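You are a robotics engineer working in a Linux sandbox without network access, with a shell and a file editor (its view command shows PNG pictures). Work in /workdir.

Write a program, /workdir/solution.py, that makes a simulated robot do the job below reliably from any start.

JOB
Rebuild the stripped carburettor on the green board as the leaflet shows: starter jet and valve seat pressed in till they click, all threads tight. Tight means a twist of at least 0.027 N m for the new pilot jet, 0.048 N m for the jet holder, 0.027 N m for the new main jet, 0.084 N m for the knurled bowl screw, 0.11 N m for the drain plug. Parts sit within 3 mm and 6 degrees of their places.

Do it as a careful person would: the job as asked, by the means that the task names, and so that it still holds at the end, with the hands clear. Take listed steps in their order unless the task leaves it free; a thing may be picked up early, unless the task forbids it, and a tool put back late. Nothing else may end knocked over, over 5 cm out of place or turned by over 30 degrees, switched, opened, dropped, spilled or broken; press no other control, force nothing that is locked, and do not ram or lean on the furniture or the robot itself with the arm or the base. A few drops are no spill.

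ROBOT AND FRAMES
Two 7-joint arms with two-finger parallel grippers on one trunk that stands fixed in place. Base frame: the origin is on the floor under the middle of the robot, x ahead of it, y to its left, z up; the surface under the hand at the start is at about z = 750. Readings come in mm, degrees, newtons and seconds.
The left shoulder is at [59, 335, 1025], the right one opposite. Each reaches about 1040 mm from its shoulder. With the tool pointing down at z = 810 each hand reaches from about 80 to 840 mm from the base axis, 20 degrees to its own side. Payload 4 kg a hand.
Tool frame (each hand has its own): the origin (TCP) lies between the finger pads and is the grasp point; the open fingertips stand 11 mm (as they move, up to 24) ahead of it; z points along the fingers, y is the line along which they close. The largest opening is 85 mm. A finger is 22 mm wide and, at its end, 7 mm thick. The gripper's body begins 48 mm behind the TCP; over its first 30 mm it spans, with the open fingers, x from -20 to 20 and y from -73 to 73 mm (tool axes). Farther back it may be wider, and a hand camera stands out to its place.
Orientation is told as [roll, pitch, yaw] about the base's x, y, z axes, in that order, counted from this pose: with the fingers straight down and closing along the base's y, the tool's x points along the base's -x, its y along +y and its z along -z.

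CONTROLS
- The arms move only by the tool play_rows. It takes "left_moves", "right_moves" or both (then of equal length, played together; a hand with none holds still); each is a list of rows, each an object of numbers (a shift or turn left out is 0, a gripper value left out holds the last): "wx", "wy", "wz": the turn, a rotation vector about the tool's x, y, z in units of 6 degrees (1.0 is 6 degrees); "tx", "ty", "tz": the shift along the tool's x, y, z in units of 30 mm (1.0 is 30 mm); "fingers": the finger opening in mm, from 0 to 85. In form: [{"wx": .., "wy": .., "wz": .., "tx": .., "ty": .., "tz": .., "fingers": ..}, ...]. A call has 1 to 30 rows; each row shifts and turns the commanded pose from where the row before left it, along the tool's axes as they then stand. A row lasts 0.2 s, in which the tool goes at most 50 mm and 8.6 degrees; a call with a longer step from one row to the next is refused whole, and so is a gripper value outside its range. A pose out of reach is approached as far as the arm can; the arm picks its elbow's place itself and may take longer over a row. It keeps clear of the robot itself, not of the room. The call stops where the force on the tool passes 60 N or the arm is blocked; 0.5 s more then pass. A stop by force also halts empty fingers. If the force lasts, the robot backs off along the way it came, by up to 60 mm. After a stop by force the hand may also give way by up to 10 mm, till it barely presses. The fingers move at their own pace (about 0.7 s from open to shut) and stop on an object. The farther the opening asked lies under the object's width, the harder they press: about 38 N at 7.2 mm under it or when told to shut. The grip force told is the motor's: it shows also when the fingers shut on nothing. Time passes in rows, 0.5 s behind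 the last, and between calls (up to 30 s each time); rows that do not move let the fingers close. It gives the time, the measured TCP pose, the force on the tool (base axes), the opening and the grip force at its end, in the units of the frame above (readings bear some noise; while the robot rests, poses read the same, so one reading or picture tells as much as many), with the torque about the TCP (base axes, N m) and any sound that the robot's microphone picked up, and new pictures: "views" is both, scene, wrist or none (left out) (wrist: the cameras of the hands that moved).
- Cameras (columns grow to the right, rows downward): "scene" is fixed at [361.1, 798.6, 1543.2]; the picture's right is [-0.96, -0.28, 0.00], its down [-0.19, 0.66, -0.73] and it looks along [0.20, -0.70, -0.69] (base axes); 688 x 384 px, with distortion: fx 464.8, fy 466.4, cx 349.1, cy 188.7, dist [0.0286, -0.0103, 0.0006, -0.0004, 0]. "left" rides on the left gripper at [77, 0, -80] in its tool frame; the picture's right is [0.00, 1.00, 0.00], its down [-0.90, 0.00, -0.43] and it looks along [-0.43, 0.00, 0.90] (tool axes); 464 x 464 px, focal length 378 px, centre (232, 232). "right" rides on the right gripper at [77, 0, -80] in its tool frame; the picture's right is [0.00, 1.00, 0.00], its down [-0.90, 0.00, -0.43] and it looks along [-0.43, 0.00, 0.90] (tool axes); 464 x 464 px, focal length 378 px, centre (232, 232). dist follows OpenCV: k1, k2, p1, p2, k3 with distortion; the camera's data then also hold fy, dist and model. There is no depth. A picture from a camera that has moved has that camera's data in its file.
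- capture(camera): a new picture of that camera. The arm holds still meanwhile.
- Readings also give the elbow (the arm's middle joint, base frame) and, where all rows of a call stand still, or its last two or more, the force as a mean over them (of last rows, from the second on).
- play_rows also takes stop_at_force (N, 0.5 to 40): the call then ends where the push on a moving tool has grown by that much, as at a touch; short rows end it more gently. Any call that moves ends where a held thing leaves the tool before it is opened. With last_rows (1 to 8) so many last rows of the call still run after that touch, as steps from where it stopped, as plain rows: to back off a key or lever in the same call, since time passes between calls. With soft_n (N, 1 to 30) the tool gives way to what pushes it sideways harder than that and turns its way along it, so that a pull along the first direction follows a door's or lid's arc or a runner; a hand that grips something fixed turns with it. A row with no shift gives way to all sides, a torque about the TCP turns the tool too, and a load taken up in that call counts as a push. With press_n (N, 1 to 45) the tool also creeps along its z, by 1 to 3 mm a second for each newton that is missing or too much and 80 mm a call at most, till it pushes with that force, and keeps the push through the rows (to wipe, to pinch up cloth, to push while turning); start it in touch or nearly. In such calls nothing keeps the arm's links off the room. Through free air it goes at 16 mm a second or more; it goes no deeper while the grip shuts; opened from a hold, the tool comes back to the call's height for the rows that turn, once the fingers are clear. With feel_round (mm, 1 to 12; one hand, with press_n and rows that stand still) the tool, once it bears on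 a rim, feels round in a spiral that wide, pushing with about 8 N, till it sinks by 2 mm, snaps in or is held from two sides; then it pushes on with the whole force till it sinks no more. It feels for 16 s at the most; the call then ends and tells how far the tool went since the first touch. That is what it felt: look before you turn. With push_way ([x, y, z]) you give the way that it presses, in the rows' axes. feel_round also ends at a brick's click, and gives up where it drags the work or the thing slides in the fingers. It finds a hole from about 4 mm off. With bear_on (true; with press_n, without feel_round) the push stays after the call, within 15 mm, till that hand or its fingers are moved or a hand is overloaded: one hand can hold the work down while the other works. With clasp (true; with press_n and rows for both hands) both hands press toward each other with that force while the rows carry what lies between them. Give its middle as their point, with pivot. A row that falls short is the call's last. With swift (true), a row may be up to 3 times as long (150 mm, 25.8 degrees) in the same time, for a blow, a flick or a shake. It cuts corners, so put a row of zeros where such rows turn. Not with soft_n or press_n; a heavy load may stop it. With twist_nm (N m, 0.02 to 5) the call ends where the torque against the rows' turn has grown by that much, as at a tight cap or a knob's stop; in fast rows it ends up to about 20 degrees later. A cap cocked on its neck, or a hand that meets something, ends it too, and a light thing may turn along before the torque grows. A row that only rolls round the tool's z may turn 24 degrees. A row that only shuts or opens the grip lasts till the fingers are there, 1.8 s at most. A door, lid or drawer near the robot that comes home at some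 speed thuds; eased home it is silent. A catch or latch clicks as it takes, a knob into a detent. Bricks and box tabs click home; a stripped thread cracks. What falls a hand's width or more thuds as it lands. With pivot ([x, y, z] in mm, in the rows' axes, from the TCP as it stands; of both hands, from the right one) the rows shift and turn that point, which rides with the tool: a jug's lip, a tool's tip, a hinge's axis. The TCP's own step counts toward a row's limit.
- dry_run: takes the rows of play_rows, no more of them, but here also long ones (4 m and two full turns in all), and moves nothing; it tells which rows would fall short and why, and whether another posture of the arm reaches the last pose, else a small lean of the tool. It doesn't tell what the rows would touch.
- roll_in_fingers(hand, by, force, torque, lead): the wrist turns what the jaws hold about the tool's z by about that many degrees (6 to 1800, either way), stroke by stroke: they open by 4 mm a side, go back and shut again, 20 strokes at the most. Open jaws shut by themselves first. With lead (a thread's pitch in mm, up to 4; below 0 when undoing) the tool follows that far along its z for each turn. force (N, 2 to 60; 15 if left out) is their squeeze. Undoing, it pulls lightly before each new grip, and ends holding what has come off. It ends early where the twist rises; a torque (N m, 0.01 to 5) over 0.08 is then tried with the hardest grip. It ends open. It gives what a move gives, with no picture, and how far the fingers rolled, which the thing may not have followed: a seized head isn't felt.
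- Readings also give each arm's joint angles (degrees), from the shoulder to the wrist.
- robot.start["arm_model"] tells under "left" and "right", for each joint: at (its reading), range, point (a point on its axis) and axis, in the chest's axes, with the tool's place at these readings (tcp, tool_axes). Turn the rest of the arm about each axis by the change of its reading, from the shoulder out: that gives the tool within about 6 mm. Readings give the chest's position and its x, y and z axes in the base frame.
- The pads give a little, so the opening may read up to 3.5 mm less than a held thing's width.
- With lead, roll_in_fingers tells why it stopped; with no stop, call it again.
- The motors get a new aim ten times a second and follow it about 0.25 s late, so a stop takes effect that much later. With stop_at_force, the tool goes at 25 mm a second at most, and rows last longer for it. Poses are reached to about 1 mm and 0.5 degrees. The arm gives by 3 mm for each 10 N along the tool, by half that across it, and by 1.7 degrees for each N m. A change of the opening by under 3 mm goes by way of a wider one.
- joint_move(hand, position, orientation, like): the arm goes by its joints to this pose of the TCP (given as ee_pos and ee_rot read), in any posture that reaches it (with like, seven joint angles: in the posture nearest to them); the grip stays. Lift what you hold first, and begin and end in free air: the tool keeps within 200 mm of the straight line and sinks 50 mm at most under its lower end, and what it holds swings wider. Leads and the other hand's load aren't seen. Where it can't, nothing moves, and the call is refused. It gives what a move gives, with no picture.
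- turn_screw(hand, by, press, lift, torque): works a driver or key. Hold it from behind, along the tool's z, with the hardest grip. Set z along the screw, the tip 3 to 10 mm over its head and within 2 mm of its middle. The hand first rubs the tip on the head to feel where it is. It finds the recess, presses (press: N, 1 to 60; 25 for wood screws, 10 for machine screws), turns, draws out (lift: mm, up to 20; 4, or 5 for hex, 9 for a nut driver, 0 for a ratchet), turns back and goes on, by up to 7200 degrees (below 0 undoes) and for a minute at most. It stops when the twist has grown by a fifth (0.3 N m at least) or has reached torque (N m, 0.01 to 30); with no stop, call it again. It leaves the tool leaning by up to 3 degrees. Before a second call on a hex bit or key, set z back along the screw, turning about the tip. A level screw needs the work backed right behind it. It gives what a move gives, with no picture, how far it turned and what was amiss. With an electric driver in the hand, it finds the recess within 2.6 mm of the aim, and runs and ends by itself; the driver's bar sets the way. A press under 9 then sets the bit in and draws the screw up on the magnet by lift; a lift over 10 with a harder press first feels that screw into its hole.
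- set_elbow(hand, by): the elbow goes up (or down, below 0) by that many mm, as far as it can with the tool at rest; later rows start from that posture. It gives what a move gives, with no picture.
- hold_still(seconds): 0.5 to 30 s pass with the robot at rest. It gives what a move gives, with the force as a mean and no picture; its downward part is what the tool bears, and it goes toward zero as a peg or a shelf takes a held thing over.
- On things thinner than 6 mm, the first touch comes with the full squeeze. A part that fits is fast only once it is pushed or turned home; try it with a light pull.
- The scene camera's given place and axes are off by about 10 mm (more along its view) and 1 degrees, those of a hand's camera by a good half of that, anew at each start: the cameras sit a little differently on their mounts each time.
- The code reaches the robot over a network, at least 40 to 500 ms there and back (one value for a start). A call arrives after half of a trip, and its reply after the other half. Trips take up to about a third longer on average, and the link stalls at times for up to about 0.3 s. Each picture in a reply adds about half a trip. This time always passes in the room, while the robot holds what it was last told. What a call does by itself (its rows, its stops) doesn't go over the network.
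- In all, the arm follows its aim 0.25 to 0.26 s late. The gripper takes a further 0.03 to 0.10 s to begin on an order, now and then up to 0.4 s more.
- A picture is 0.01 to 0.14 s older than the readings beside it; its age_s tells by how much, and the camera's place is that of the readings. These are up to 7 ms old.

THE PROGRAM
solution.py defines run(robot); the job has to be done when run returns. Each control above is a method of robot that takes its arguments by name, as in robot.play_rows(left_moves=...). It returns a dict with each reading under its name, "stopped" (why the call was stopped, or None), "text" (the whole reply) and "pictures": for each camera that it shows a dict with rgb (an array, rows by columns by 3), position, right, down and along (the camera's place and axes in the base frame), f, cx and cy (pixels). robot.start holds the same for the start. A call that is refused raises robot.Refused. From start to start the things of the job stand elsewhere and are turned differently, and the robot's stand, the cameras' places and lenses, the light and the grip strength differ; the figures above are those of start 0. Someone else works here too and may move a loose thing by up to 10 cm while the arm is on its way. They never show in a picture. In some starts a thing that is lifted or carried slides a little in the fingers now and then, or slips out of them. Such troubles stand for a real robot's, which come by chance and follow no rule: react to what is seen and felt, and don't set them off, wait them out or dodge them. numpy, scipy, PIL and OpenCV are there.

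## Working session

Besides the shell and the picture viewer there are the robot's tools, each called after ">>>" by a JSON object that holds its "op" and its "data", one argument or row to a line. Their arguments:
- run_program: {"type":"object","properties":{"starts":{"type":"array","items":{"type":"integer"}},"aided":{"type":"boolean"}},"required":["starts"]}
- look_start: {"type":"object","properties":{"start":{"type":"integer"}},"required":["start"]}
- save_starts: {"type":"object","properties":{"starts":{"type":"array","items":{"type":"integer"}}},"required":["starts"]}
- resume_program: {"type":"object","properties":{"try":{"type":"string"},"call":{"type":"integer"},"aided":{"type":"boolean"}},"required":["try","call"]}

Start 0 reads:
t: 0.0
left_ee_pos: [421.8, 182.9, 1121.1]
left_ee_rot: [0.0, 0.0, 0.0]
left_contact_force: [0.4, 0.0, 0.9]
left_torque: [0.01, 0.01, 0.01]
left_gripper_width: 85.2
left_grip_force: 0.0
left_joint angles: [-9.3, 14.2, -41.5, 80.0, 9.4, 89.2, 148.5]
left_elbow: [155.7, 351.8, 1434.1]
right_ee_pos: [473.9, -266.0, 1059.3]
right_ee_rot: [0.0, 0.0, 0.0]
right_contact_force: [-0.1, -0.1, 0.3]
right_torque: [-0.01, 0.0, 0.01]
right_gripper_width: 85.2
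right_grip_force: 0.0
right_joint angles: [-34.9, 30.5, -71.6, 84.6, 28.9, 85.4, 143.5]
right_elbow: [226.5, -454.2, 1390.4]
chest position: [-0.1, 0.0, 1024.7]
chest axes: [[1.0, -0.0002, 0.0], [0.0002, 1.0, 0.0], [0.0, 0.0, 1.0]]
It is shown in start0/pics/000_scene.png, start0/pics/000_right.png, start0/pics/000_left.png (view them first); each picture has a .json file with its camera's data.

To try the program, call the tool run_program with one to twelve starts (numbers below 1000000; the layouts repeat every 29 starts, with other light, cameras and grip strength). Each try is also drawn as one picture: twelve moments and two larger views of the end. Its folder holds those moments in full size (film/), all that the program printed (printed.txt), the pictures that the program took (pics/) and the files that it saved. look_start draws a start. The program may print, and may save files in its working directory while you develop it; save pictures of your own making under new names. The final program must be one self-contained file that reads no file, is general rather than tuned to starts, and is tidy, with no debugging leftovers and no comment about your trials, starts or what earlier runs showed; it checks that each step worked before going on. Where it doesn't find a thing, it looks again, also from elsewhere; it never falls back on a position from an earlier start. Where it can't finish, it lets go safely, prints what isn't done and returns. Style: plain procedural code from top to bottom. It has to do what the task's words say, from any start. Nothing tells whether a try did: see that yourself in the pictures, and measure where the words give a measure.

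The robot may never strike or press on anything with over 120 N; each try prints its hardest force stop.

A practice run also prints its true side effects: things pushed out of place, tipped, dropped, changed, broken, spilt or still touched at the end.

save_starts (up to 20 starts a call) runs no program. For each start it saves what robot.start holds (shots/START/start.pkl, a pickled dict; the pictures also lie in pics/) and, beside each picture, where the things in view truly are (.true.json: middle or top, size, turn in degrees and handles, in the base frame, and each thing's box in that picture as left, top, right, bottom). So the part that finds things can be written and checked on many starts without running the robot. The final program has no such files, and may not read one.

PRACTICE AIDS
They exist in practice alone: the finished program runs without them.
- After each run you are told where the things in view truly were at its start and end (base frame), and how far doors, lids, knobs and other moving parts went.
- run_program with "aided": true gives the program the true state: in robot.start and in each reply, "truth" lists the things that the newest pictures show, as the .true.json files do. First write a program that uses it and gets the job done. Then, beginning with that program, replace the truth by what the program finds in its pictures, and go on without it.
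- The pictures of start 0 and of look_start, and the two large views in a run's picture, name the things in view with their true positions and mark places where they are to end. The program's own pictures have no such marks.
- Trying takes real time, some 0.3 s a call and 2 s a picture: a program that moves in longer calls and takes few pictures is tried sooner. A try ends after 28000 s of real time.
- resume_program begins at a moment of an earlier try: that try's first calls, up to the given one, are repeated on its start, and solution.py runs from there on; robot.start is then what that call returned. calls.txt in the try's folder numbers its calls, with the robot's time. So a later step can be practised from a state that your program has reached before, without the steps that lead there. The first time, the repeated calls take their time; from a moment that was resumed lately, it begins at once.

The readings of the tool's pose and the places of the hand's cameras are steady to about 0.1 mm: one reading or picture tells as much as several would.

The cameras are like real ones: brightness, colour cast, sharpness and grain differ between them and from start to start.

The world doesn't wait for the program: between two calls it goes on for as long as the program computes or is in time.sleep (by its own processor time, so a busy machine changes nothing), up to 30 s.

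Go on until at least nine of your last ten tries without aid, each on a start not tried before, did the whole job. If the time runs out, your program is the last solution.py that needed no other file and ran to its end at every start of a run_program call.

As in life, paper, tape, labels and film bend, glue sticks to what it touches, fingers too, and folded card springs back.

```bash
cd /workdir; ls -laR . | head -50; cat start0/pics/*.json; nproc; free -g
```

```text
.:
total 16
drwxr-xr-x  4 agent agent 4096 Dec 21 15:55 .
drwxr-xr-x 22 root  root  4096 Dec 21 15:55 ..
drwxr-xr-x  2 agent agent 4096 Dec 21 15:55 pics
drwxr-xr-x  3 agent agent 4096 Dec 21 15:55 start0

./pics:
total 8
drwxr-xr-x 2 agent agent 4096 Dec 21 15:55 .
drwxr-xr-x 4 agent agent 4096 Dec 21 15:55 ..

./start0:
total 12
drwxr-xr-x 3 agent agent 4096 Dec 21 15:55 .
drwxr-xr-x 4 agent agent 4096 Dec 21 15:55 ..
drwxr-xr-x 2 agent agent 4096 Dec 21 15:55 pics

./start0/pics:
total 996
drwxr-xr-x 2 agent agent   4096 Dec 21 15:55 .
drwxr-xr-x 3 agent agent   4096 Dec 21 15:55 ..
-rw-r--r-- 1 agent agent    193 Jan  1  1970 000_left.json
-rw-r--r-- 1 agent agent 294408 Jan  1  1970 000_left.png
-rw-r--r-- 1 agent agent    193 Jan  1  1970 000_right.json
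-rw-r--r-- 1 agent agent 302976 Jan  1  1970 000_right.png
-rw-r--r-- 1 agent agent    276 Jan  1  1970 000_scene.json
-rw-r--r-- 1 agent agent 400787 Jan  1  1970 000_scene.png
{"position": [345.9, 182.0, 1201.3], "right": [0.001, 1.0, -0.0006], "down": [0.9032, -0.0007, 0.4291], "along": [0.4291, -0.001, -0.9032], "f": 378.5, "cx": 232.0, "cy": 232.0, "age_s": 0.099}{"position": [396.5, -265.0, 1139.1], "right": [0.0017, 1.0, 0.0003], "down": [0.9033, -0.0016, 0.429], "along": [0.429, -0.0005, -0.9033], "f": 378.5, "cx": 232.0, "cy": 232.0, "age_s": 0.068}{"position": [361.1, 798.6, 1543.2], "right": [-0.9597, -0.2809, 0.0], "down": [-0.1925, 0.6577, -0.7283], "along": [0.2046, -0.6989, -0.6853], "f": 464.8, "cx": 349.1, "cy": 188.7, "fy": 466.4, "dist": [0.0286, -0.0103, 0.0006, -0.0004, 0], "model": "radial", "age_s": 0.095}2
               total        used        free      shared  buff/cache   available
Mem:               3           0           3           0           0           3
Swap:              0           0           0
```

View /workdir/start0/pics/000_scene.png

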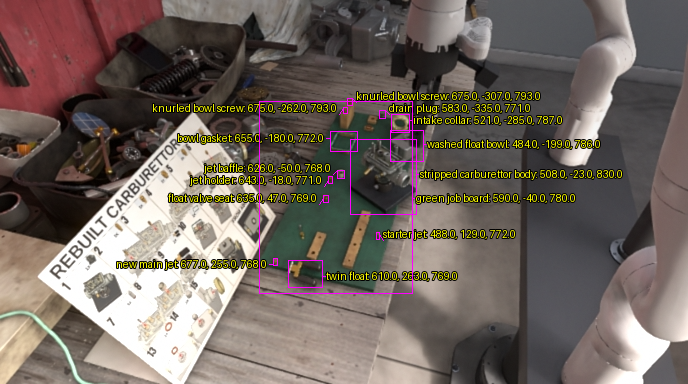

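View /workdir/start0/pics/000_right.png

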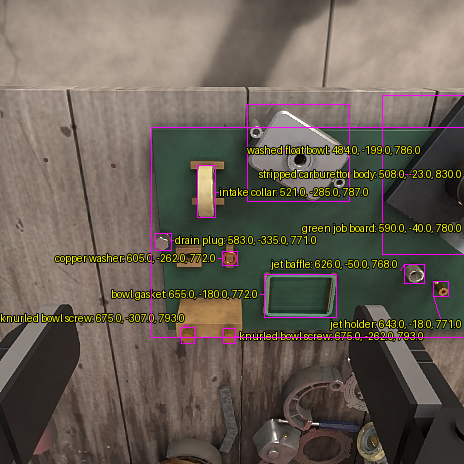

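View /workdir/start0/pics/000_left.png

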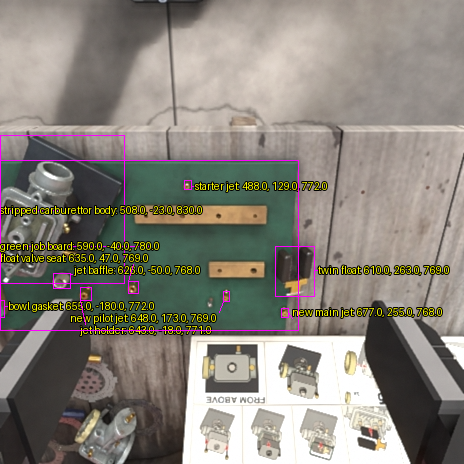

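>>> {"op": "save_starts", "data": {
  "starts": [0,1,2,3,4,5,6,7,8,9,10,11,12,13,14,15,16,17,18,19]
}}

```text
shots/0: start.pkl, pics/000_scene.true.json, pics/000_right.true.json, pics/000_left.true.json
shots/1: start.pkl, pics/000_scene.true.json, pics/000_right.true.json, pics/000_left.true.json
shots/2: start.pkl, pics/000_scene.true.json, pics/000_right.true.json, pics/000_left.true.json
shots/3: start.pkl, pics/000_scene.true.json, pics/000_right.true.json, pics/000_left.true.json
shots/4: start.pkl, pics/000_scene.true.json, pics/000_right.true.json, pics/000_left.true.json
shots/5: start.pkl, pics/000_scene.true.json, pics/000_right.true.json, pics/000_left.true.json
shots/6: start.pkl, pics/000_scene.true.json, pics/000_right.true.json, pics/000_left.true.json
shots/7: start.pkl, pics/000_scene.true.json, pics/000_right.true.json, pics/000_left.true.json
shots/8: start.pkl, pics/000_scene.true.json, pics/000_right.true.json, pics/000_left.true.json
shots/9: start.pkl, pics/000_scene.true.json, pics/000_right.true.json, pics/000_left.true.json
shots/10: start.pkl, pics/000_scene.true.json, pics/000_right.true.json, pics/000_left.true.json
shots/11: start.pkl, pics/000_scene.true.json, pics/000_right.true.json, pics/000_left.true.json
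shots/12: start.pkl, pics/000_scene.true.json, pics/000_right.true.json, pics/000_left.true.json
shots/13: start.pkl, pics/000_scene.true.json, pics/000_right.true.json, pics/000_left.true.json
shots/14: start.pkl, pics/000_scene.true.json, pics/000_right.true.json, pics/000_left.true.json
shots/15: start.pkl, pics/000_scene.true.json, pics/000_right.true.json, pics/000_left.true.json
shots/16: start.pkl, pics/000_scene.true.json, pics/000_right.true.json, pics/000_left.true.json
shots/17: start.pkl, pics/000_scene.true.json, pics/000_right.true.json, pics/000_left.true.json
shots/18: start.pkl, pics/000_scene.true.json, pics/000_right.true.json, pics/000_left.true.json
shots/19: start.pkl, pics/000_scene.true.json, pics/000_right.true.json, pics/000_left.true.json
```

>>> {"op": "look_start", "data": {
  "start": 1
}}

```text
t: 0.0
left_ee_pos: [451.2, 87.6, 1120.1]
left_ee_rot: [0.0, 0.0, 0.0]
left_contact_force: [0.0, 0.3, 0.3]
left_torque: [-0.01, 0.0, -0.03]
left_gripper_width: 85.1
left_grip_force: 0.0
left_joint angles: [21.3, 21.3, -16.5, 67.4, 6.0, 92.1, 143.5]
left_elbow: [204.6, 280.1, 1418.3]
right_ee_pos: [483.3, -248.6, 1077.4]
right_ee_rot: [0.0, 0.0, 0.0]
right_contact_force: [0.2, 0.0, 0.6]
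right_torque: [-0.02, -0.02, -0.02]
right_gripper_width: 84.7
right_grip_force: 0.0
right_joint angles: [-24.0, 24.6, -54.1, 79.8, 19.8, 85.4, 150.9]
right_elbow: [212.9, -405.7, 1410.2]
chest position: [-0.1, -0.0, 1025.0]
chest axes: [[1.0, -0.0002, 0.0], [0.0002, 1.0, 0.0], [0.0, 0.0, 1.0]]
pictures: runs/002_start1/pics/000_scene.png, runs/002_start1/pics/000_right.png, runs/002_start1/pics/000_left.png
```

```bash
cd /workdir; for c in scene right left; do echo $c; python3 -c "
import json
d=json.load(open('shots/0/pics/000_$c.true.json'))
for x in (d if isinstance(d,list) else d.items()): print(x)
"; done; python3 -c "
import pickle
d=pickle.load(open('shots/0/start.pkl','rb'))
for k,v in d.items():
    if k=='pictures':
        for c,p in v.items(): print(c,{a:(b if a!='rgb' else b.shape) for a,b in p.items()})
    else: print(k,v)
"; ls shots/0/pics; python3 -V; pip list 2>/dev/null
```

```text
scene
('time_s', 0.0)
('things', [{'name': 'stripped carburettor body', 'centre': [508.0, -23.0, 830.0], 'size': [128.0, 110.0, 136.0], 'yaw': 150.0, 'tilt': 0, 'foot_top_z': [762.0, 898.0], 'box': [350, 139, 416, 214]}, {'name': 'twin float', 'centre': [610.0, 263.0, 769.0], 'size': [62.0, 45.0, 24.0], 'yaw': 177.0, 'tilt': 22, 'foot_top_z': [750.0, 788.0], 'box': [288, 260, 322, 287]}, {'name': 'jet baffle', 'centre': [626.0, -50.0, 768.0], 'size': [17.0, 17.0, 13.0], 'yaw': -175.0, 'tilt': 0, 'foot_top_z': [762.0, 775.0], 'box': [337, 170, 344, 178]}, {'name': 'bowl gasket', 'centre': [655.0, -180.0, 772.0], 'size': [81.0, 59.0, 2.0], 'yaw': -90.0, 'tilt': 0, 'foot_top_z': [771.0, 773.0], 'box': [330, 131, 357, 151]}, {'name': 'washed float bowl', 'centre': [484.0, -199.0, 786.0], 'size': [102.0, 58.0, 47.0], 'yaw': 60.0, 'tilt': 0, 'foot_top_z': [762.0, 809.0], 'box':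 [390, 130, 423, 161]}, {'name': 'copper washer', 'centre': [605.0, -262.0, 772.0], 'size': [17.0, 17.0, 2.0], 'yaw': -90.0, 'tilt': 0, 'foot_top_z': [771.0, 773.0]}, {'name': 'intake collar', 'centre': [521.0, -285.0, 787.0], 'size': [50.0, 50.0, 14.0], 'yaw': 180.0, 'tilt': 90, 'foot_top_z': [761.0, 813.0], 'box': [391, 114, 409, 132]}, {'name': 'new pilot jet', 'centre': [648.0, 173.0, 769.0], 'size': [7.0, 7.0, 15.0], 'yaw': 62.0, 'tilt': 0, 'foot_top_z': [762.0, 777.0]}, {'name': 'starter jet', 'centre': [488.0, 129.0, 772.0], 'size': [6.0, 6.0, 21.0], 'yaw': 110.0, 'tilt': 0, 'foot_top_z': [762.0, 783.0], 'box': [376, 232, 379, 239]}, {'name': 'float valve seat', 'centre': [635.0, 47.0, 769.0], 'size': [11.0, 11.0, 14.0], 'yaw': 62.0, 'tilt': 0, 'foot_top_z': [762.0, 776.0], 'box': [323, 195, 328, 202]}, {'name': 'jet holder', 'centre': [643.0, -18.0, 771.0], 'size': [12.0, 10.0, 19.0], 'yaw': -62.0, 'tilt': 0, 'foot_top_z': [762.0, 781.0], 'box': [328, 176, 332, 183]}, {'name': 'new main jet', 'centre': [677.0, 255.0, 768.0], 'size': [9.0, 8.0, 12.0], 'yaw': 114.0, 'tilt': 0, 'foot_top_z': [762.0, 774.0], 'box': [273, 258, 277, 265]}, {'name': 'drain plug', 'centre': [583.0, -335.0, 771.0], 'size': [17.0, 17.0, 18.0], 'yaw': -56.0, 'tilt': 0, 'foot_top_z': [762.0, 780.0], 'box': [379, 110, 385, 118]}, {'name': 'knurled bowl screw', 'centre': [675.0, -262.0, 793.0], 'size': [13.0, 13.0, 59.0], 'yaw': -90.0, 'tilt': 0, 'foot_top_z': [764.0, 823.0], 'box': [343, 107, 347, 113]}, {'name': 'knurled bowl screw', 'centre': [675.0, -307.0, 793.0], 'size': [13.0, 13.0, 59.0], 'yaw': -90.0, 'tilt': 0, 'foot_top_z': [764.0, 823.0], 'box': [347, 98, 352, 105]}, {'name': 'green job board', 'centre': [590.0, -40.0, 780.0], 'size': [600.0, 250.0, 60.0], 'yaw': -90.0, 'tilt': 0,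 'foot_top_z': [750.0, 810.0], 'box': [259, 101, 412, 293]}])
right
('time_s', 0.0)
('things', [{'name': 'stripped carburettor body', 'centre': [508.0, -23.0, 830.0], 'size': [128.0, 110.0, 136.0], 'yaw': 150.0, 'tilt': 0, 'foot_top_z': [762.0, 898.0], 'box': [382, 95, 464, 254]}, {'name': 'twin float', 'centre': [610.0, 263.0, 769.0], 'size': [62.0, 45.0, 24.0], 'yaw': 177.0, 'tilt': 22, 'foot_top_z': [750.0, 788.0]}, {'name': 'jet baffle', 'centre': [626.0, -50.0, 768.0], 'size': [17.0, 17.0, 13.0], 'yaw': -175.0, 'tilt': 0, 'foot_top_z': [762.0, 775.0], 'box': [404, 264, 424, 283]}, {'name': 'bowl gasket', 'centre': [655.0, -180.0, 772.0], 'size': [81.0, 59.0, 2.0], 'yaw': -90.0, 'tilt': 0, 'foot_top_z': [771.0, 773.0], 'box': [264, 274, 336, 317]}, {'name': 'washed float bowl', 'centre': [484.0, -199.0, 786.0], 'size': [102.0, 58.0, 47.0], 'yaw': 60.0, 'tilt': 0, 'foot_top_z': [762.0, 809.0], 'box': [247, 104, 349, 201]}, {'name': 'copper washer', 'centre': [605.0, -262.0, 772.0], 'size': [17.0, 17.0, 2.0], 'yaw': -90.0, 'tilt': 0, 'foot_top_z': [771.0, 773.0], 'box': [222, 251, 237, 265]}, {'name': 'intake collar', 'centre': [521.0, -285.0, 787.0], 'size': [50.0, 50.0, 14.0], 'yaw': 180.0, 'tilt': 90, 'foot_top_z': [761.0, 813.0], 'box': [197, 165, 215, 217]}, {'name': 'new pilot jet', 'centre': [648.0, 173.0, 769.0], 'size': [7.0, 7.0, 15.0], 'yaw': 62.0, 'tilt': 0, 'foot_top_z': [762.0, 777.0]}, {'name': 'starter jet', 'centre': [488.0, 129.0, 772.0], 'size': [6.0, 6.0, 21.0], 'yaw': 110.0, 'tilt': 0, 'foot_top_z': [762.0, 783.0]}, {'name': 'float valve seat', 'centre': [635.0, 47.0, 769.0], 'size': [11.0, 11.0, 14.0], 'yaw': 62.0, 'tilt': 0, 'foot_top_z': [762.0, 776.0]}, {'name': 'jet holder', 'centre': [643.0, -18.0, 771.0], 'size': [12.0, 10.0, 19.0], 'yaw': -62.0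, 'tilt': 0, 'foot_top_z': [762.0, 781.0], 'box': [433, 281, 448, 296]}, {'name': 'new main jet', 'centre': [677.0, 255.0, 768.0], 'size': [9.0, 8.0, 12.0], 'yaw': 114.0, 'tilt': 0, 'foot_top_z': [762.0, 774.0]}, {'name': 'drain plug', 'centre': [583.0, -335.0, 771.0], 'size': [17.0, 17.0, 18.0], 'yaw': -56.0, 'tilt': 0, 'foot_top_z': [762.0, 780.0], 'box': [155, 233, 171, 250]}, {'name': 'knurled bowl screw', 'centre': [675.0, -262.0, 793.0], 'size': [13.0, 13.0, 59.0], 'yaw': -90.0, 'tilt': 0, 'foot_top_z': [764.0, 823.0], 'box': [223, 328, 235, 343]}, {'name': 'knurled bowl screw', 'centre': [675.0, -307.0, 793.0], 'size': [13.0, 13.0, 59.0], 'yaw': -90.0, 'tilt': 0, 'foot_top_z': [764.0, 823.0], 'box': [181, 327, 194, 343]}, {'name': 'green job board', 'centre': [590.0, -40.0, 780.0], 'size': [600.0, 250.0, 60.0], 'yaw': -90.0, 'tilt': 0, 'foot_top_z': [750.0, 810.0], 'box': [151, 127, 464, 337]}])
left
('time_s', 0.0)
('things', [{'name': 'stripped carburettor body', 'centre': [508.0, -23.0, 830.0], 'size': [128.0, 110.0, 136.0], 'yaw': 150.0, 'tilt': 0, 'foot_top_z': [762.0, 898.0], 'box': [0, 135, 124, 283]}, {'name': 'twin float', 'centre': [610.0, 263.0, 769.0], 'size': [62.0, 45.0, 24.0], 'yaw': 177.0, 'tilt': 22, 'foot_top_z': [750.0, 788.0], 'box': [275, 246, 314, 296]}, {'name': 'jet baffle', 'centre': [626.0, -50.0, 768.0], 'size': [17.0, 17.0, 13.0], 'yaw': -175.0, 'tilt': 0, 'foot_top_z': [762.0, 775.0], 'box': [53, 273, 70, 288]}, {'name': 'bowl gasket', 'centre': [655.0, -180.0, 772.0], 'size': [81.0, 59.0, 2.0], 'yaw': -90.0, 'tilt': 0, 'foot_top_z': [771.0, 773.0], 'box': [0, 300, 4, 317]}, {'name': 'washed float bowl', 'centre': [484.0, -199.0, 786.0], 'size': [102.0, 58.0, 47.0], 'yaw': 60.0, 'tilt': 0, 'foot_top_z': [762.0, 809.0]}, {'name': 'copper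 washer', 'centre': [605.0, -262.0, 772.0], 'size': [17.0, 17.0, 2.0], 'yaw': -90.0, 'tilt': 0, 'foot_top_z': [771.0, 773.0]}, {'name': 'intake collar', 'centre': [521.0, -285.0, 787.0], 'size': [50.0, 50.0, 14.0], 'yaw': 180.0, 'tilt': 90, 'foot_top_z': [761.0, 813.0]}, {'name': 'new pilot jet', 'centre': [648.0, 173.0, 769.0], 'size': [7.0, 7.0, 15.0], 'yaw': 62.0, 'tilt': 0, 'foot_top_z': [762.0, 777.0], 'box': [223, 291, 229, 301]}, {'name': 'starter jet', 'centre': [488.0, 129.0, 772.0], 'size': [6.0, 6.0, 21.0], 'yaw': 110.0, 'tilt': 0, 'foot_top_z': [762.0, 783.0], 'box': [184, 180, 191, 189]}, {'name': 'float valve seat', 'centre': [635.0, 47.0, 769.0], 'size': [11.0, 11.0, 14.0], 'yaw': 62.0, 'tilt': 0, 'foot_top_z': [762.0, 776.0], 'box': [128, 281, 138, 293]}, {'name': 'jet holder', 'centre': [643.0, -18.0, 771.0], 'size': [12.0, 10.0, 19.0], 'yaw': -62.0, 'tilt': 0, 'foot_top_z': [762.0, 781.0], 'box': [80, 287, 91, 300]}, {'name': 'new main jet', 'centre': [677.0, 255.0, 768.0], 'size': [9.0, 8.0, 12.0], 'yaw': 114.0, 'tilt': 0, 'foot_top_z': [762.0, 774.0], 'box': [281, 308, 288, 317]}, {'name': 'drain plug', 'centre': [583.0, -335.0, 771.0], 'size': [17.0, 17.0, 18.0], 'yaw': -56.0, 'tilt': 0, 'foot_top_z': [762.0, 780.0]}, {'name': 'knurled bowl screw', 'centre': [675.0, -262.0, 793.0], 'size': [13.0, 13.0, 59.0], 'yaw': -90.0, 'tilt': 0, 'foot_top_z': [764.0, 823.0]}, {'name': 'knurled bowl screw', 'centre': [675.0, -307.0, 793.0], 'size': [13.0, 13.0, 59.0], 'yaw': -90.0, 'tilt': 0, 'foot_top_z': [764.0, 823.0]}, {'name': 'green job board', 'centre': [590.0, -40.0, 780.0], 'size': [600.0, 250.0, 60.0], 'yaw': -90.0, 'tilt': 0, 'foot_top_z': [750.0, 810.0], 'box': [0, 160, 298, 330]}])
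stopped None
text t: 0.0
left_ee_pos: [421.8, 182.9, 1121.1]
left_ee_rot: [0.0, 0.0, 0.0]
left_contact_force: [0.4, 0.0, 0.9]
left_torque: [0.01, 0.01, 0.01]
left_gripper_width: 85.2
left_grip_force: 0.0
left_joint angles: [-9.3, 14.2, -41.5, 80.0, 9.4, 89.2, 148.5]
left_elbow: [155.7, 351.8, 1434.1]
right_ee_pos: [473.9, -266.0, 1059.3]
right_ee_rot: [0.0, 0.0, 0.0]
right_contact_force: [-0.1, -0.1, 0.3]
right_torque: [-0.01, 0.0, 0.01]
right_gripper_width: 85.2
right_grip_force: 0.0
right_joint angles: [-34.9, 30.5, -71.6, 84.6, 28.9, 85.4, 143.5]
right_elbow: [226.5, -454.2, 1390.4]
chest position: [-0.1, 0.0, 1024.7]
chest axes: [[1.0, -0.0002, 0.0], [0.0002, 1.0, 0.0], [0.0, 0.0, 1.0]]
t 0.0
left_ee_pos [421.8, 182.9, 1121.1]
left_ee_rot [0.0, 0.0, 0.0]
left_contact_force [0.4, 0.0, 0.9]
left_torque [0.01, 0.01, 0.01]
left_gripper_width 85.2
left_grip_force 0.0
left_joint angles [-9.3, 14.2, -41.5, 80.0, 9.4, 89.2, 148.5]
left_elbow [155.7, 351.8, 1434.1]
right_ee_pos [473.9, -266.0, 1059.3]
right_ee_rot [0.0, 0.0, 0.0]
right_contact_force [-0.1, -0.1, 0.3]
right_torque [-0.01, 0.0, 0.01]
right_gripper_width 85.2
right_grip_force 0.0
right_joint angles [-34.9, 30.5, -71.6, 84.6, 28.9, 85.4, 143.5]
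right_elbow [226.5, -454.2, 1390.4]
chest position [-0.1, 0.0, 1024.7]
chest axes [[1.0, -0.0002, 0.0], [0.0002, 1.0, 0.0], [0.0, 0.0, 1.0]]
scene {'position': array([ 361.1,  798.6, 1543.2]), 'right': array([-0.9597, -0.2809,  0.    ]), 'down': array([-0.1925,  0.6577, -0.7283]), 'along': array([ 0.2046, -0.6989, -0.6853]), 'f': 464.8, 'cx': 349.1, 'cy': 188.7, 'fy': 466.4, 'dist': array([ 0.0286, -0.0103,  0.0006, -0.0004,  0.    ]), 'model': 'radial', 'age_s': 0.095, 'rgb': (384, 688, 3)}
right {'position': array([ 396.5, -265. , 1139.1]), 'right': array([1.7e-03, 1.0e+00, 3.0e-04]), 'down': array([ 0.9033, -0.0016,  0.429 ]), 'along': array([ 4.290e-01, -5.000e-04, -9.033e-01]), 'f': 378.5, 'cx': 232.0, 'cy': 232.0, 'age_s': 0.068, 'rgb': (464, 464, 3)}
left {'position': array([ 345.9,  182. , 1201.3]), 'right': array([ 1.e-03,  1.e+00, -6.e-04]), 'down': array([ 9.032e-01, -7.000e-04,  4.291e-01]), 'along': array([ 0.4291, -0.001 , -0.9032]), 'f': 378.5, 'cx': 232.0, 'cy': 232.0, 'age_s': 0.099, 'rgb': (464, 464, 3)}
arm_model {'left': {'at': [-9.25, 14.25, -41.47, 79.98, 9.36, 89.22, 148.55], 'range': [[-175.0, 175.0], [-126.0, 126.0], [-175.0, 175.0], [2.0, 145.0], [-175.0, 175.0], [-117.0, 117.0], [-175.0, 175.0]], 'point': [[60.0, 330.0, -128.4], [59.1, 335.3, 0.0], [109.2, 349.9, 203.9], [157.0, 352.9, 408.9], [331.6, 238.7, 407.2], [421.8, 183.3, 405.8], [421.8, 183.1, 238.4]], 'axis': [[0.0, 0.0, -1.0], [-0.1608, 0.987, 0.0], [0.2429, 0.0396, 0.9692], [0.513, 0.8428, -0.163], [0.853, -0.5218, -0.013], [0.5218, 0.8531, -0.0003], [0.0004, -0.0005, -1.0]], 'slides': [False, False, False, False, False, False, False], 'tcp': [421.8, 183.0, 96.3], 'tool_axes': [[-1.0, 0.0, -0.0004], [0.0, 1.0, -0.0005], [0.0004, -0.0005, -1.0]]}, 'right': {'at': [-34.94, 30.5, -71.64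, 84.65, 28.9, 85.44, 143.47], 'range': [[-175.0, 175.0], [-126.0, 126.0], [-175.0, 175.0], [2.0, 145.0], [-175.0, 175.0], [-117.0, 117.0], [-175.0, 175.0]], 'point': [[60.0, -330.0, -128.4], [56.9, -334.4, 0.0], [140.8, -400.8, 181.3], [225.2, -457.3, 365.6], [389.2, -329.1, 352.3], [474.0, -266.2, 343.9], [474.0, -266.0, 176.5]], 'axis': [[0.0, 0.0, 1.0], [0.5727, 0.8198, 0.0], [-0.4161, 0.2907, -0.8616], [-0.49, 0.7265, 0.4817], [-0.8015, -0.5928, 0.0788], [-0.5947, 0.804, 0.0], [-0.0006, -0.0005, 1.0]], 'slides': [False, False, False, False, False, False, False], 'tcp': [474.1, -265.9, 34.4], 'tool_axes': [[-1.0, 0.0007, -0.0006], [0.0007, 1.0, 0.0005], [0.0006, 0.0005, -1.0]]}}
000_left.json
000_left.png
000_left.true.json
000_right.json
000_right.png
000_right.true.json
000_scene.json
000_scene.png
000_scene.true.json
Python 3.13.15
```

View /workdir/runs/002_start1/pics/000_scene.png

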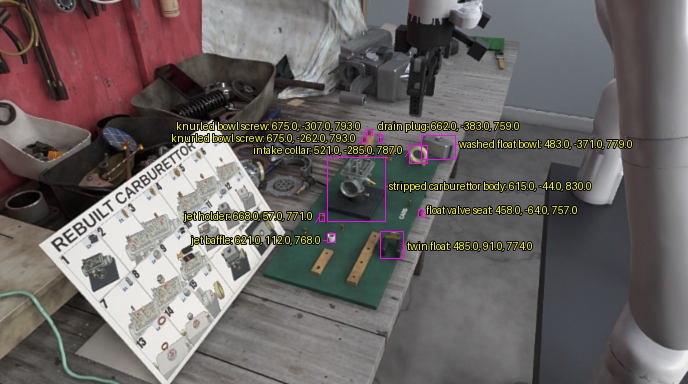

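View /workdir/runs/002_start1/pics/000_left.png

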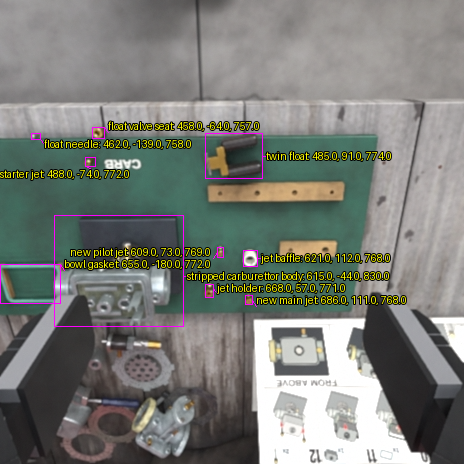

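>>> {"op": "save_starts", "data": {
  "starts": [20,21,22,23,24,25,26,27,28]
}}

```text
shots/20: start.pkl, pics/000_scene.true.json, pics/000_right.true.json, pics/000_left.true.json
shots/21: start.pkl, pics/000_scene.true.json, pics/000_right.true.json, pics/000_left.true.json
shots/22: start.pkl, pics/000_scene.true.json, pics/000_right.true.json, pics/000_left.true.json
shots/23: start.pkl, pics/000_scene.true.json, pics/000_right.true.json, pics/000_left.true.json
shots/24: start.pkl, pics/000_scene.true.json, pics/000_right.true.json, pics/000_left.true.json
shots/25: start.pkl, pics/000_scene.true.json, pics/000_right.true.json, pics/000_left.true.json
shots/26: start.pkl, pics/000_scene.true.json, pics/000_right.true.json, pics/000_left.true.json
shots/27: start.pkl, pics/000_scene.true.json, pics/000_right.true.json, pics/000_left.true.json
shots/28: start.pkl, pics/000_scene.true.json, pics/000_right.true.json, pics/000_left.true.json
```

```bash
cd /workdir; mkdir -p tools; cat > tools/truth.py <<'E'
import json,glob
def truth(s):
    out={}
    for c in ('scene','right','left'):
        d=json.load(open(f'/workdir/shots/{s}/pics/000_{c}.true.json'))
        for t in d['things']:
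            out[(t['name'],tuple(t['centre']))]=t
    return list(out.values())
if __name__=='__main__':
    import collections
    by=collections.defaultdict(list)
    for s in range(29):
        try: T=truth(s)
        except: continue
        for t in T: by[t['name']].append((s,t))
    for n,l in by.items():
        print(n,l[0][1]['size'],[k for k in l[0][1] if k not in('name','centre','size','yaw','tilt','foot_top_z','box')])
        print('  ',' | '.join(f"{s}:{int(t['centre'][0])},{int(t['centre'][1])},{int(t['centre'][2])} y{int(t['yaw'])} t{t['tilt']}" for s,t in l))
E
sleep 5; python3 tools/truth.py
```

```text
stripped carburettor body [128.0, 110.0, 136.0] []
   0:508,-23,830 y150 t0 | 1:615,-44,830 y-90 t0 | 2:686,-12,830 y120 t0 | 3:665,6,830 y-90 t0 | 4:707,33,830 y-12 t0 | 5:651,187,830 y98 t0 | 6:581,20,830 y-121 t0 | 7:677,62,830 y-87 t0 | 8:665,-44,830 y-90 t0 | 9:665,-44,830 y-90 t0 | 10:665,56,830 y-90 t0 | 11:665,6,830 y-90 t0 | 12:615,6,830 y-90 t0 | 13:707,-25,830 y116 t0 | 14:591,-58,830 y2 t0 | 15:715,-94,830 y-90 t0 | 16:482,-97,830 y-161 t0 | 17:613,110,830 y-27 t0 | 18:529,67,830 y-151 t0 | 19:590,72,830 y-159 t0 | 20:567,-32,830 y-71 t0 | 21:643,-93,830 y-7 t0 | 22:719,120,830 y-94 t0 | 23:649,-26,830 y107 t0 | 24:575,35,830 y95 t0 | 25:589,73,830 y-46 t0 | 26:675,76,830 y26 t0 | 27:535,93,830 y-176 t0 | 28:605,33,830 y-89 t0
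twin float [62.0, 45.0, 24.0] []
   0:610,263,769 y177 t22 | 1:485,91,774 y100 t0 | 2:692,232,765 y-90 t23 | 3:520,138,774 y75 t0 | 4:727,301,774 y-98 t0 | 5:462,403,769 y103 t22 | 6:708,197,774 y-70 t0 | 7:511,408,762 y-134 t0 | 8:519,46,774 y60 t0 | 9:715,88,774 y-177 t0 | 10:708,352,774 y32 t0 | 11:520,35,774 y76 t0 | 12:641,359,762 y-40 t0 | 13:741,188,774 y103 t0 | 14:542,264,769 y-173 t22 | 15:682,259,762 y-15 t0 | 16:616,332,768 y-177 t17 | 17:666,381,774 y0 t0 | 18:457,-70,774 y-24 t0 | 19:723,131,774 y75 t0 | 20:721,13,774 y-127 t0 | 21:515,238,762 y-79 t0 | 22:722,275,774 y-39 t0 | 23:487,276,770 y145 t14 | 24:459,-11,774 y-23 t0 | 25:735,299,774 y119 t0 | 26:605,375,770 y167 t17 | 27:538,322,774 y167 t0 | 28:613,368,762 y-69 t0
jet baffle [17.0, 17.0, 13.0] []
   0:626,-50,768 y-175 t0 | 1:621,112,768 y-101 t0 | 2:554,243,756 y95 t0 | 3:693,180,768 y151 t0 | 4:607,305,768 y-138 t0 | 5:499,205,768 y-65 t0 | 6:691,137,768 y-16 t0 | 7:480,287,768 y79 t0 | 8:730,158,768 y146 t0 | 9:560,-65,768 y135 t0 | 10:605,154,768 y88 t0 | 11:638,134,768 y28 t0 | 12:452,166,756 y96 t0 | 13:640,325,756 y-125 t0 | 14:566,113,768 y126 t0 | 15:549,124,756 y44 t0 | 16:543,392,756 y45 t0 | 17:720,84,768 y118 t0 | 18:569,174,768 y-20 t0 | 19:547,285,768 y-95 t0 | 20:614,273,756 y-74 t0 | 21:492,-75,756 y-148 t0 | 22:614,424,756 y-38 t0 | 23:599,326,756 y-103 t0 | 24:541,301,768 y-30 t0 | 25:608,228,768 y80 t0 | 26:665,231,768 y-137 t0 | 27:445,406,756 y-153 t0 | 28:621,210,768 y-86 t0
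bowl gasket [81.0, 59.0, 2.0] []
   0:655,-180,772 y-90 t0 | 1:655,-180,772 y-90 t0 | 2:705,-230,772 y-90 t0 | 3:705,-130,772 y-90 t0 | 4:705,-130,772 y-90 t0 | 5:655,-30,772 y-90 t0 | 6:705,-130,772 y-90 t0 | 7:655,-80,772 y-90 t0 | 8:705,-180,772 y-90 t0 | 9:705,-180,772 y-90 t0 | 10:705,-80,772 y-90 t0 | 11:705,-130,772 y-90 t0 | 12:655,-130,772 y-90 t0 | 13:705,-180,772 y-90 t0 | 14:605,-180,772 y-90 t0 | 15:755,-230,772 y-90 t0 | 16:605,-130,772 y-90 t0 | 17:742,-47,772 y-91 t0 | 18:642,-87,772 y-90 t0 | 19:705,-80,772 y-90 t0 | 20:705,-180,772 y-90 t0 | 21:705,-230,772 y-90 t0 | 22:705,-30,772 y-90 t0 | 23:655,-180,772 y-90 t0 | 24:605,-130,772 y-90 t0 | 25:705,-80,772 y-90 t0 | 26:705,-80,772 y-90 t0 | 27:605,-80,772 y-90 t0 | 28:693,-135,772 y-92 t0
washed float bowl [102.0, 58.0, 47.0] []
   0:484,-199,786 y60 t0 | 1:483,-371,779 y-16 t13 | 2:606,-422,781 y50 t9 | 3:554,3,786 y94 t0 | 4:552,-131,786 y-70 t0 | 5:558,-31,786 y-90 t0 | 6:558,-317,781 y57 t10 | 7:637,213,786 y-10 t0 | 8:542,-210,786 y166 t0 | 9:583,-197,786 y74 t0 | 10:563,-89,786 y38 t0 | 11:578,-145,786 y70 t0 | 12:558,-131,786 y-90 t0 | 13:554,-134,786 y-172 t0 | 14:432,-131,786 y41 t0 | 15:658,-231,786 y-90 t0 | 16:461,-326,781 y-87 t8 | 17:571,-41,786 y112 t0 | 18:545,-89,786 y-90 t0 | 19:674,-292,774 y177 t0 | 20:575,-371,780 y14 t11 | 21:572,-419,780 y-3 t14 | 22:538,106,786 y-77 t0 | 23:551,-360,781 y177 t16 | 24:480,-96,786 y2 t0 | 25:608,-81,786 y-90 t0 | 26:608,-81,786 y-90 t0 | 27:449,-67,786 y-116 t0 | 28:547,-141,786 y2 t0
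copper washer [17.0, 17.0, 2.0] []
   0:605,-262,772 y-90 t0 | 1:605,-262,772 y-90 t0 | 2:655,-312,772 y-90 t0 | 3:655,-212,772 y-90 t0 | 4:655,-212,772 y-90 t0 | 5:605,-112,772 y-90 t0 | 6:655,-212,772 y-90 t0 | 7:605,-162,772 y-90 t0 | 8:655,-262,772 y-90 t0 | 9:655,-262,772 y-90 t0 | 10:655,-162,772 y-90 t0 | 11:655,-212,772 y-90 t0 | 12:605,-212,772 y-90 t0 | 13:655,-262,772 y-90 t0 | 14:555,-262,772 y-90 t0 | 15:705,-312,772 y-90 t0 | 16:555,-212,772 y-90 t0 | 17:691,-128,772 y-91 t0 | 18:592,-169,772 y-90 t0 | 19:655,-162,772 y-90 t0 | 20:655,-262,772 y-90 t0 | 21:655,-312,772 y-90 t0 | 22:655,-112,772 y-90 t0 | 23:605,-262,772 y-90 t0 | 24:555,-212,772 y-90 t0 | 25:655,-162,772 y-90 t0 | 26:655,-162,772 y-90 t0 | 27:555,-162,772 y-90 t0 | 28:641,-216,772 y-92 t0
intake collar [50.0, 50.0, 14.0] []
   0:521,-285,787 y180 t90 | 1:521,-285,787 y180 t90 | 2:571,-335,787 y180 t90 | 3:571,-235,787 y180 t90 | 4:571,-235,787 y-180 t90 | 5:521,-135,787 y180 t90 | 6:571,-235,787 y180 t90 | 7:521,-185,787 y-180 t90 | 8:571,-285,787 y180 t90 | 9:571,-285,787 y180 t90 | 10:571,-185,787 y180 t90 | 11:571,-235,787 y180 t90 | 12:521,-235,787 y180 t90 | 13:571,-285,787 y180 t90 | 14:471,-285,787 y180 t90 | 15:621,-335,787 y180 t90 | 16:471,-235,787 y180 t90 | 17:607,-150,787 y179 t90 | 18:508,-193,787 y-180 t90 | 19:571,-185,787 y180 t90 | 20:571,-285,787 y180 t90 | 21:571,-335,787 y180 t90 | 22:571,-135,787 y180 t90 | 23:521,-285,787 y180 t90 | 24:471,-235,787 y180 t90 | 25:571,-185,787 y180 t90 | 26:571,-185,787 y180 t90 | 27:471,-185,787 y180 t90 | 28:556,-237,787 y178 t90
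new pilot jet [7.0, 7.0, 15.0] []
   0:648,173,769 y62 t0 | 1:609,73,769 y-84 t0 | 2:500,146,757 y167 t0 | 3:606,322,757 y90 t0 | 4:585,334,757 y98 t0 | 5:688,85,769 y109 t0 | 7:632,370,757 y3 t0 | 8:490,159,757 y55 t0 | 9:497,256,754 y89 t90 | 10:534,32,769 y-116 t0 | 11:740,79,769 y-27 t0 | 12:435,92,757 y106 t0 | 13:674,274,754 y180 t90 | 14:458,-8,769 y141 t0 | 15:744,19,769 y-119 t0 | 16:389,196,757 y-30 t0 | 17:762,433,757 y29 t0 | 18:663,46,769 y-6 t0 | 19:586,369,754 y-5 t90 | 20:576,251,769 y-90 t0 | 21:522,169,769 y-66 t0 | 22:541,440,757 y-107 t0 | 23:455,-75,757 y-17 t0 | 24:461,197,769 y-134 t0 | 25:668,186,769 y174 t0 | 26:521,48,769 y-90 t0 | 27:434,212,769 y-3 t0 | 28:692,273,769 y159 t0
starter jet [6.0, 6.0, 21.0] []
   0:488,129,772 y110 t0 | 1:488,-74,772 y-24 t0 | 2:525,-216,772 y-5 t0 | 3:722,298,772 y152 t0 | 4:675,323,760 y5 t0 | 5:472,-12,772 y-82 t0 | 6:538,265,772 y159 t0 | 7:534,65,772 y139 t0 | 8:528,-117,772 y80 t0 | 9:737,282,760 y-135 t0 | 10:732,213,772 y155 t0 | 11:574,86,772 y-145 t0 | 12:661,204,772 y105 t0 | 13:495,-16,760 y87 t0 | 14:420,265,760 y-117 t0 | 15:591,129,772 y20 t0 | 16:620,-65,772 y117 t0 | 17:749,211,772 y-68 t0 | 18:639,95,772 y8 t0 | 19:485,322,760 y12 t0 | 20:671,243,772 y84 t0 | 21:734,-120,772 y71 t0 | 22:551,292,772 y125 t0 | 23:539,-22,772 y-174 t0 | 24:404,290,760 y-38 t0 | 25:705,146,772 y-39 t0 | 26:632,182,772 y-179 t0 | 27:628,203,772 y93 t0 | 28:660,172,772 y-146 t0
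float valve seat [11.0, 11.0, 14.0] []
   0:635,47,769 y62 t0 | 1:458,-64,757 y59 t0 | 2:536,60,769 y48 t0 | 3:704,91,769 y38 t0 | 4:579,10,769 y-64 t0 | 5:565,408,769 y144 t0 | 6:557,216,769 y142 t0 | 7:476,51,769 y112 t0 | 8:621,180,769 y-155 t0 | 9:596,273,757 y85 t0 | 10:722,175,769 y-75 t0 | 11:706,120,769 y-92 t0 | 12:518,306,769 y-139 t0 | 13:633,123,769 y138 t0 | 14:557,75,769 y113 t0 | 15:584,14,769 y60 t0 | 16:501,299,769 y-145 t0 | 17:663,211,769 y-48 t0 | 18:664,119,769 y156 t0 | 19:527,339,769 y134 t0 | 20:501,254,757 y-104 t0 | 21:495,113,755 y92 t90 | 22:549,354,769 y118 t0 | 23:578,237,769 y86 t0 | 24:394,100,755 y-90 t90 | 25:619,331,769 y-49 t0 | 26:556,253,769 y81 t0 | 27:509,390,757 y2 t0 | 28:701,326,755 y179 t90
jet holder [12.0, 10.0, 19.0] []
   0:643,-18,771 y-62 t0 | 1:668,57,771 y64 t0 | 2:580,-151,771 y164 t0 | 3:519,293,771 y98 t0 | 4:576,97,771 y-165 t0 | 5:486,264,771 y-26 t0 | 6:717,290,771 y176 t0 | 7:577,270,771 y0 t0 | 8:698,129,771 y-52 t0 | 9:517,-212,771 y-126 t0 | 10:610,296,771 y42 t0 | 11:543,233,771 y82 t0 | 12:495,81,771 y-115 t0 | 13:612,79,771 y14 t0 | 14:510,132,771 y-135 t0 | 15:668,49,771 y-59 t0 | 16:426,102,771 y101 t0 | 17:719,238,771 y-76 t0 | 18:659,399,755 y174 t90 | 19:505,-76,759 y-9 t0 | 20:557,292,759 y-135 t0 | 21:611,-2,771 y48 t0 | 22:606,354,771 y141 t0 | 23:498,151,771 y-155 t0 | 24:620,267,771 y-60 t0 | 25:702,409,759 y111 t0 | 26:532,-10,771 y-116 t0 | 27:392,101,759 y5 t0 | 28:537,-89,771 y-137 t0
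new main jet [9.0, 8.0, 12.0] []
   0:677,255,768 y114 t0 | 1:686,111,768 y84 t0 | 2:549,-215,768 y-128 t0 | 3:545,-132,768 y39 t0 | 4:495,3,756 y158 t0 | 5:561,368,768 y10 t0 | 6:486,-201,756 y-145 t0 | 7:578,335,768 y-179 t0 | 8:517,272,756 y57 t0 | 9:484,-153,756 y-52 t180 | 10:531,282,768 y-16 t0 | 11:589,49,768 y11 t0 | 12:484,-120,768 y-107 t0 | 13:662,144,768 y83 t0 | 14:563,50,768 y35 t0 | 15:596,-110,768 y14 t0 | 16:625,-28,768 y20 t0 | 17:570,370,768 y137 t0 | 18:485,227,768 y-146 t0 | 19:737,77,768 y-142 t0 | 20:725,117,768 y-56 t0 | 21:593,-284,768 y-126 t0 | 22:500,305,756 y78 t0 | 23:546,-137,768 y-134 t0 | 24:435,343,756 y-123 t0 | 25:668,230,768 y58 t0 | 26:606,281,768 y107 t0 | 27:565,10,768 y0 t0 | 28:588,-207,768 y-10 t0
drain plug [17.0, 17.0, 18.0] []
   0:583,-335,771 y-56 t0 | 1:662,-383,759 y-83 t0 | 2:566,-102,771 y-174 t0 | 3:575,-103,771 y18 t0 | 4:539,21,771 y89 t0 | 5:467,-99,771 y-130 t0 | 6:645,-351,759 y-120 t0 | 7:469,-146,771 y-51 t0 | 8:530,-361,759 y166 t0 | 9:687,-366,759 y68 t0 | 10:503,-195,759 y-90 t0 | 11:518,-314,759 y46 t0 | 12:626,-340,759 y61 t0 | 13:586,-38,771 y-82 t0 | 14:526,-202,771 y138 t0 | 15:645,-417,759 y93 t0 | 16:554,46,771 y-122 t0 | 17:615,-199,771 y154 t0 | 18:512,-243,771 y-108 t0 | 19:708,49,771 y1 t0 | 20:620,-296,771 y-45 t0 | 21:518,-304,771 y-3 t0 | 22:574,-2,771 y-83 t0 | 23:645,-333,771 y102 t0 | 24:546,-318,759 y91 t0 | 25:629,-257,759 y35 t0 | 26:590,-282,759 y180 t0 | 27:461,-231,771 y-63 t0 | 28:734,-335,759 y-114 t0
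knurled bowl screw [13.0, 13.0, 59.0] []
   0:675,-262,793 y-90 t0 | 0:675,-307,793 y-90 t0 | 1:675,-262,793 y-90 t0 | 1:675,-307,793 y-90 t0 | 2:725,-312,793 y-90 t0 | 2:725,-357,793 y-90 t0 | 3:725,-212,793 y-90 t0 | 3:725,-257,793 y-90 t0 | 4:725,-212,793 y-90 t0 | 4:725,-257,793 y-90 t0 | 5:675,-112,793 y-90 t0 | 5:675,-157,793 y-90 t0 | 6:725,-212,793 y-90 t0 | 6:725,-257,793 y-90 t0 | 7:675,-162,793 y-90 t0 | 7:675,-207,793 y-90 t0 | 8:725,-262,793 y-90 t0 | 8:725,-307,793 y-90 t0 | 9:725,-262,793 y-90 t0 | 9:725,-307,793 y-90 t0 | 10:725,-162,793 y-90 t0 | 10:725,-207,793 y-90 t0 | 11:725,-212,793 y-90 t0 | 11:725,-257,793 y-90 t0 | 12:675,-212,793 y-90 t0 | 12:675,-257,793 y-90 t0 | 13:725,-262,793 y-90 t0 | 13:725,-307,793 y-90 t0 | 14:625,-262,793 y-90 t0 | 14:625,-307,793 y-90 t0 | 15:775,-312,793 y-90 t0 | 15:775,-357,793 y-90 t0 | 16:625,-212,793 y-90 t0 | 16:625,-257,793 y-90 t0 | 17:761,-129,793 y-91 t0 | 17:760,-174,793 y-91 t0 | 18:662,-169,793 y-90 t0 | 18:663,-214,793 y-90 t0 | 19:725,-162,793 y-90 t0 | 19:725,-207,793 y-90 t0 | 20:725,-262,793 y-90 t0 | 20:725,-307,793 y-90 t0 | 21:725,-312,793 y-90 t0 | 21:725,-357,793 y-90 t0 | 22:725,-112,793 y-90 t0 | 22:725,-157,793 y-90 t0 | 23:675,-262,793 y-90 t0 | 23:675,-307,793 y-90 t0 | 24:625,-212,793 y-90 t0 | 24:625,-257,793 y-90 t0 | 25:725,-162,793 y-90 t0 | 25:725,-207,793 y-90 t0 | 26:725,-162,793 y-90 t0 | 26:725,-207,793 y-90 t0 | 27:625,-162,793 y-90 t0 | 27:625,-207,793 y-90 t0 | 28:711,-218,793 y-92 t0 | 28:709,-263,793 y-92 t0
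green job board [600.0, 250.0, 60.0] []
   0:590,-40,780 y-90 t0 | 6:640,10,780 y-90 t0 | 7:590,60,780 y-90 t0 | 8:640,-40,780 y-90 t0 | 21:640,-90,780 y-90 t0 | 22:640,110,780 y-90 t0 | 24:540,10,780 y-90 t0 | 26:640,60,780 y-90 t0
float needle [5.0, 5.0, 16.0] []
   1:462,-139,758 y104 t0 | 2:573,-9,770 y156 t0 | 3:495,49,758 y-44 t0 | 4:708,142,770 y142 t0 | 5:459,127,758 y-116 t0 | 6:565,317,758 y7 t0 | 9:503,6,758 y-47 t0 | 10:564,346,770 y121 t0 | 11:619,266,770 y-117 t0 | 12:530,4,770 y137 t0 | 13:584,238,770 y44 t0 | 14:411,-9,758 y-169 t21 | 15:772,90,770 y71 t0 | 16:426,-4,770 y173 t0 | 18:573,380,758 y-171 t0 | 19:563,187,770 y-53 t0 | 20:736,-123,770 y58 t0 | 23:452,-45,758 y-103 t0 | 25:545,352,770 y8 t0 | 27:409,291,758 y157 t0 | 28:513,-78,770 y31 t0
```

```bash
cd /workdir; mkdir -p v; python3 -c "
import cv2
ims=[cv2.imread(f'shots/{s}/pics/000_scene.png') for s in range(12)]
import numpy as np
cv2.imwrite('v/a.png',np.vstack([np.hstack(ims[i*3:i*3+3]) for i in range(4)]))
im=cv2.imread('shots/0/pics/000_scene.png')[90:384,20:440]
cv2.imwrite('v/b.png',cv2.resize(im,None,fx=3.5,fy=3.5,interpolation=cv2.INTER_CUBIC))
"
```

```text
(no output)
```

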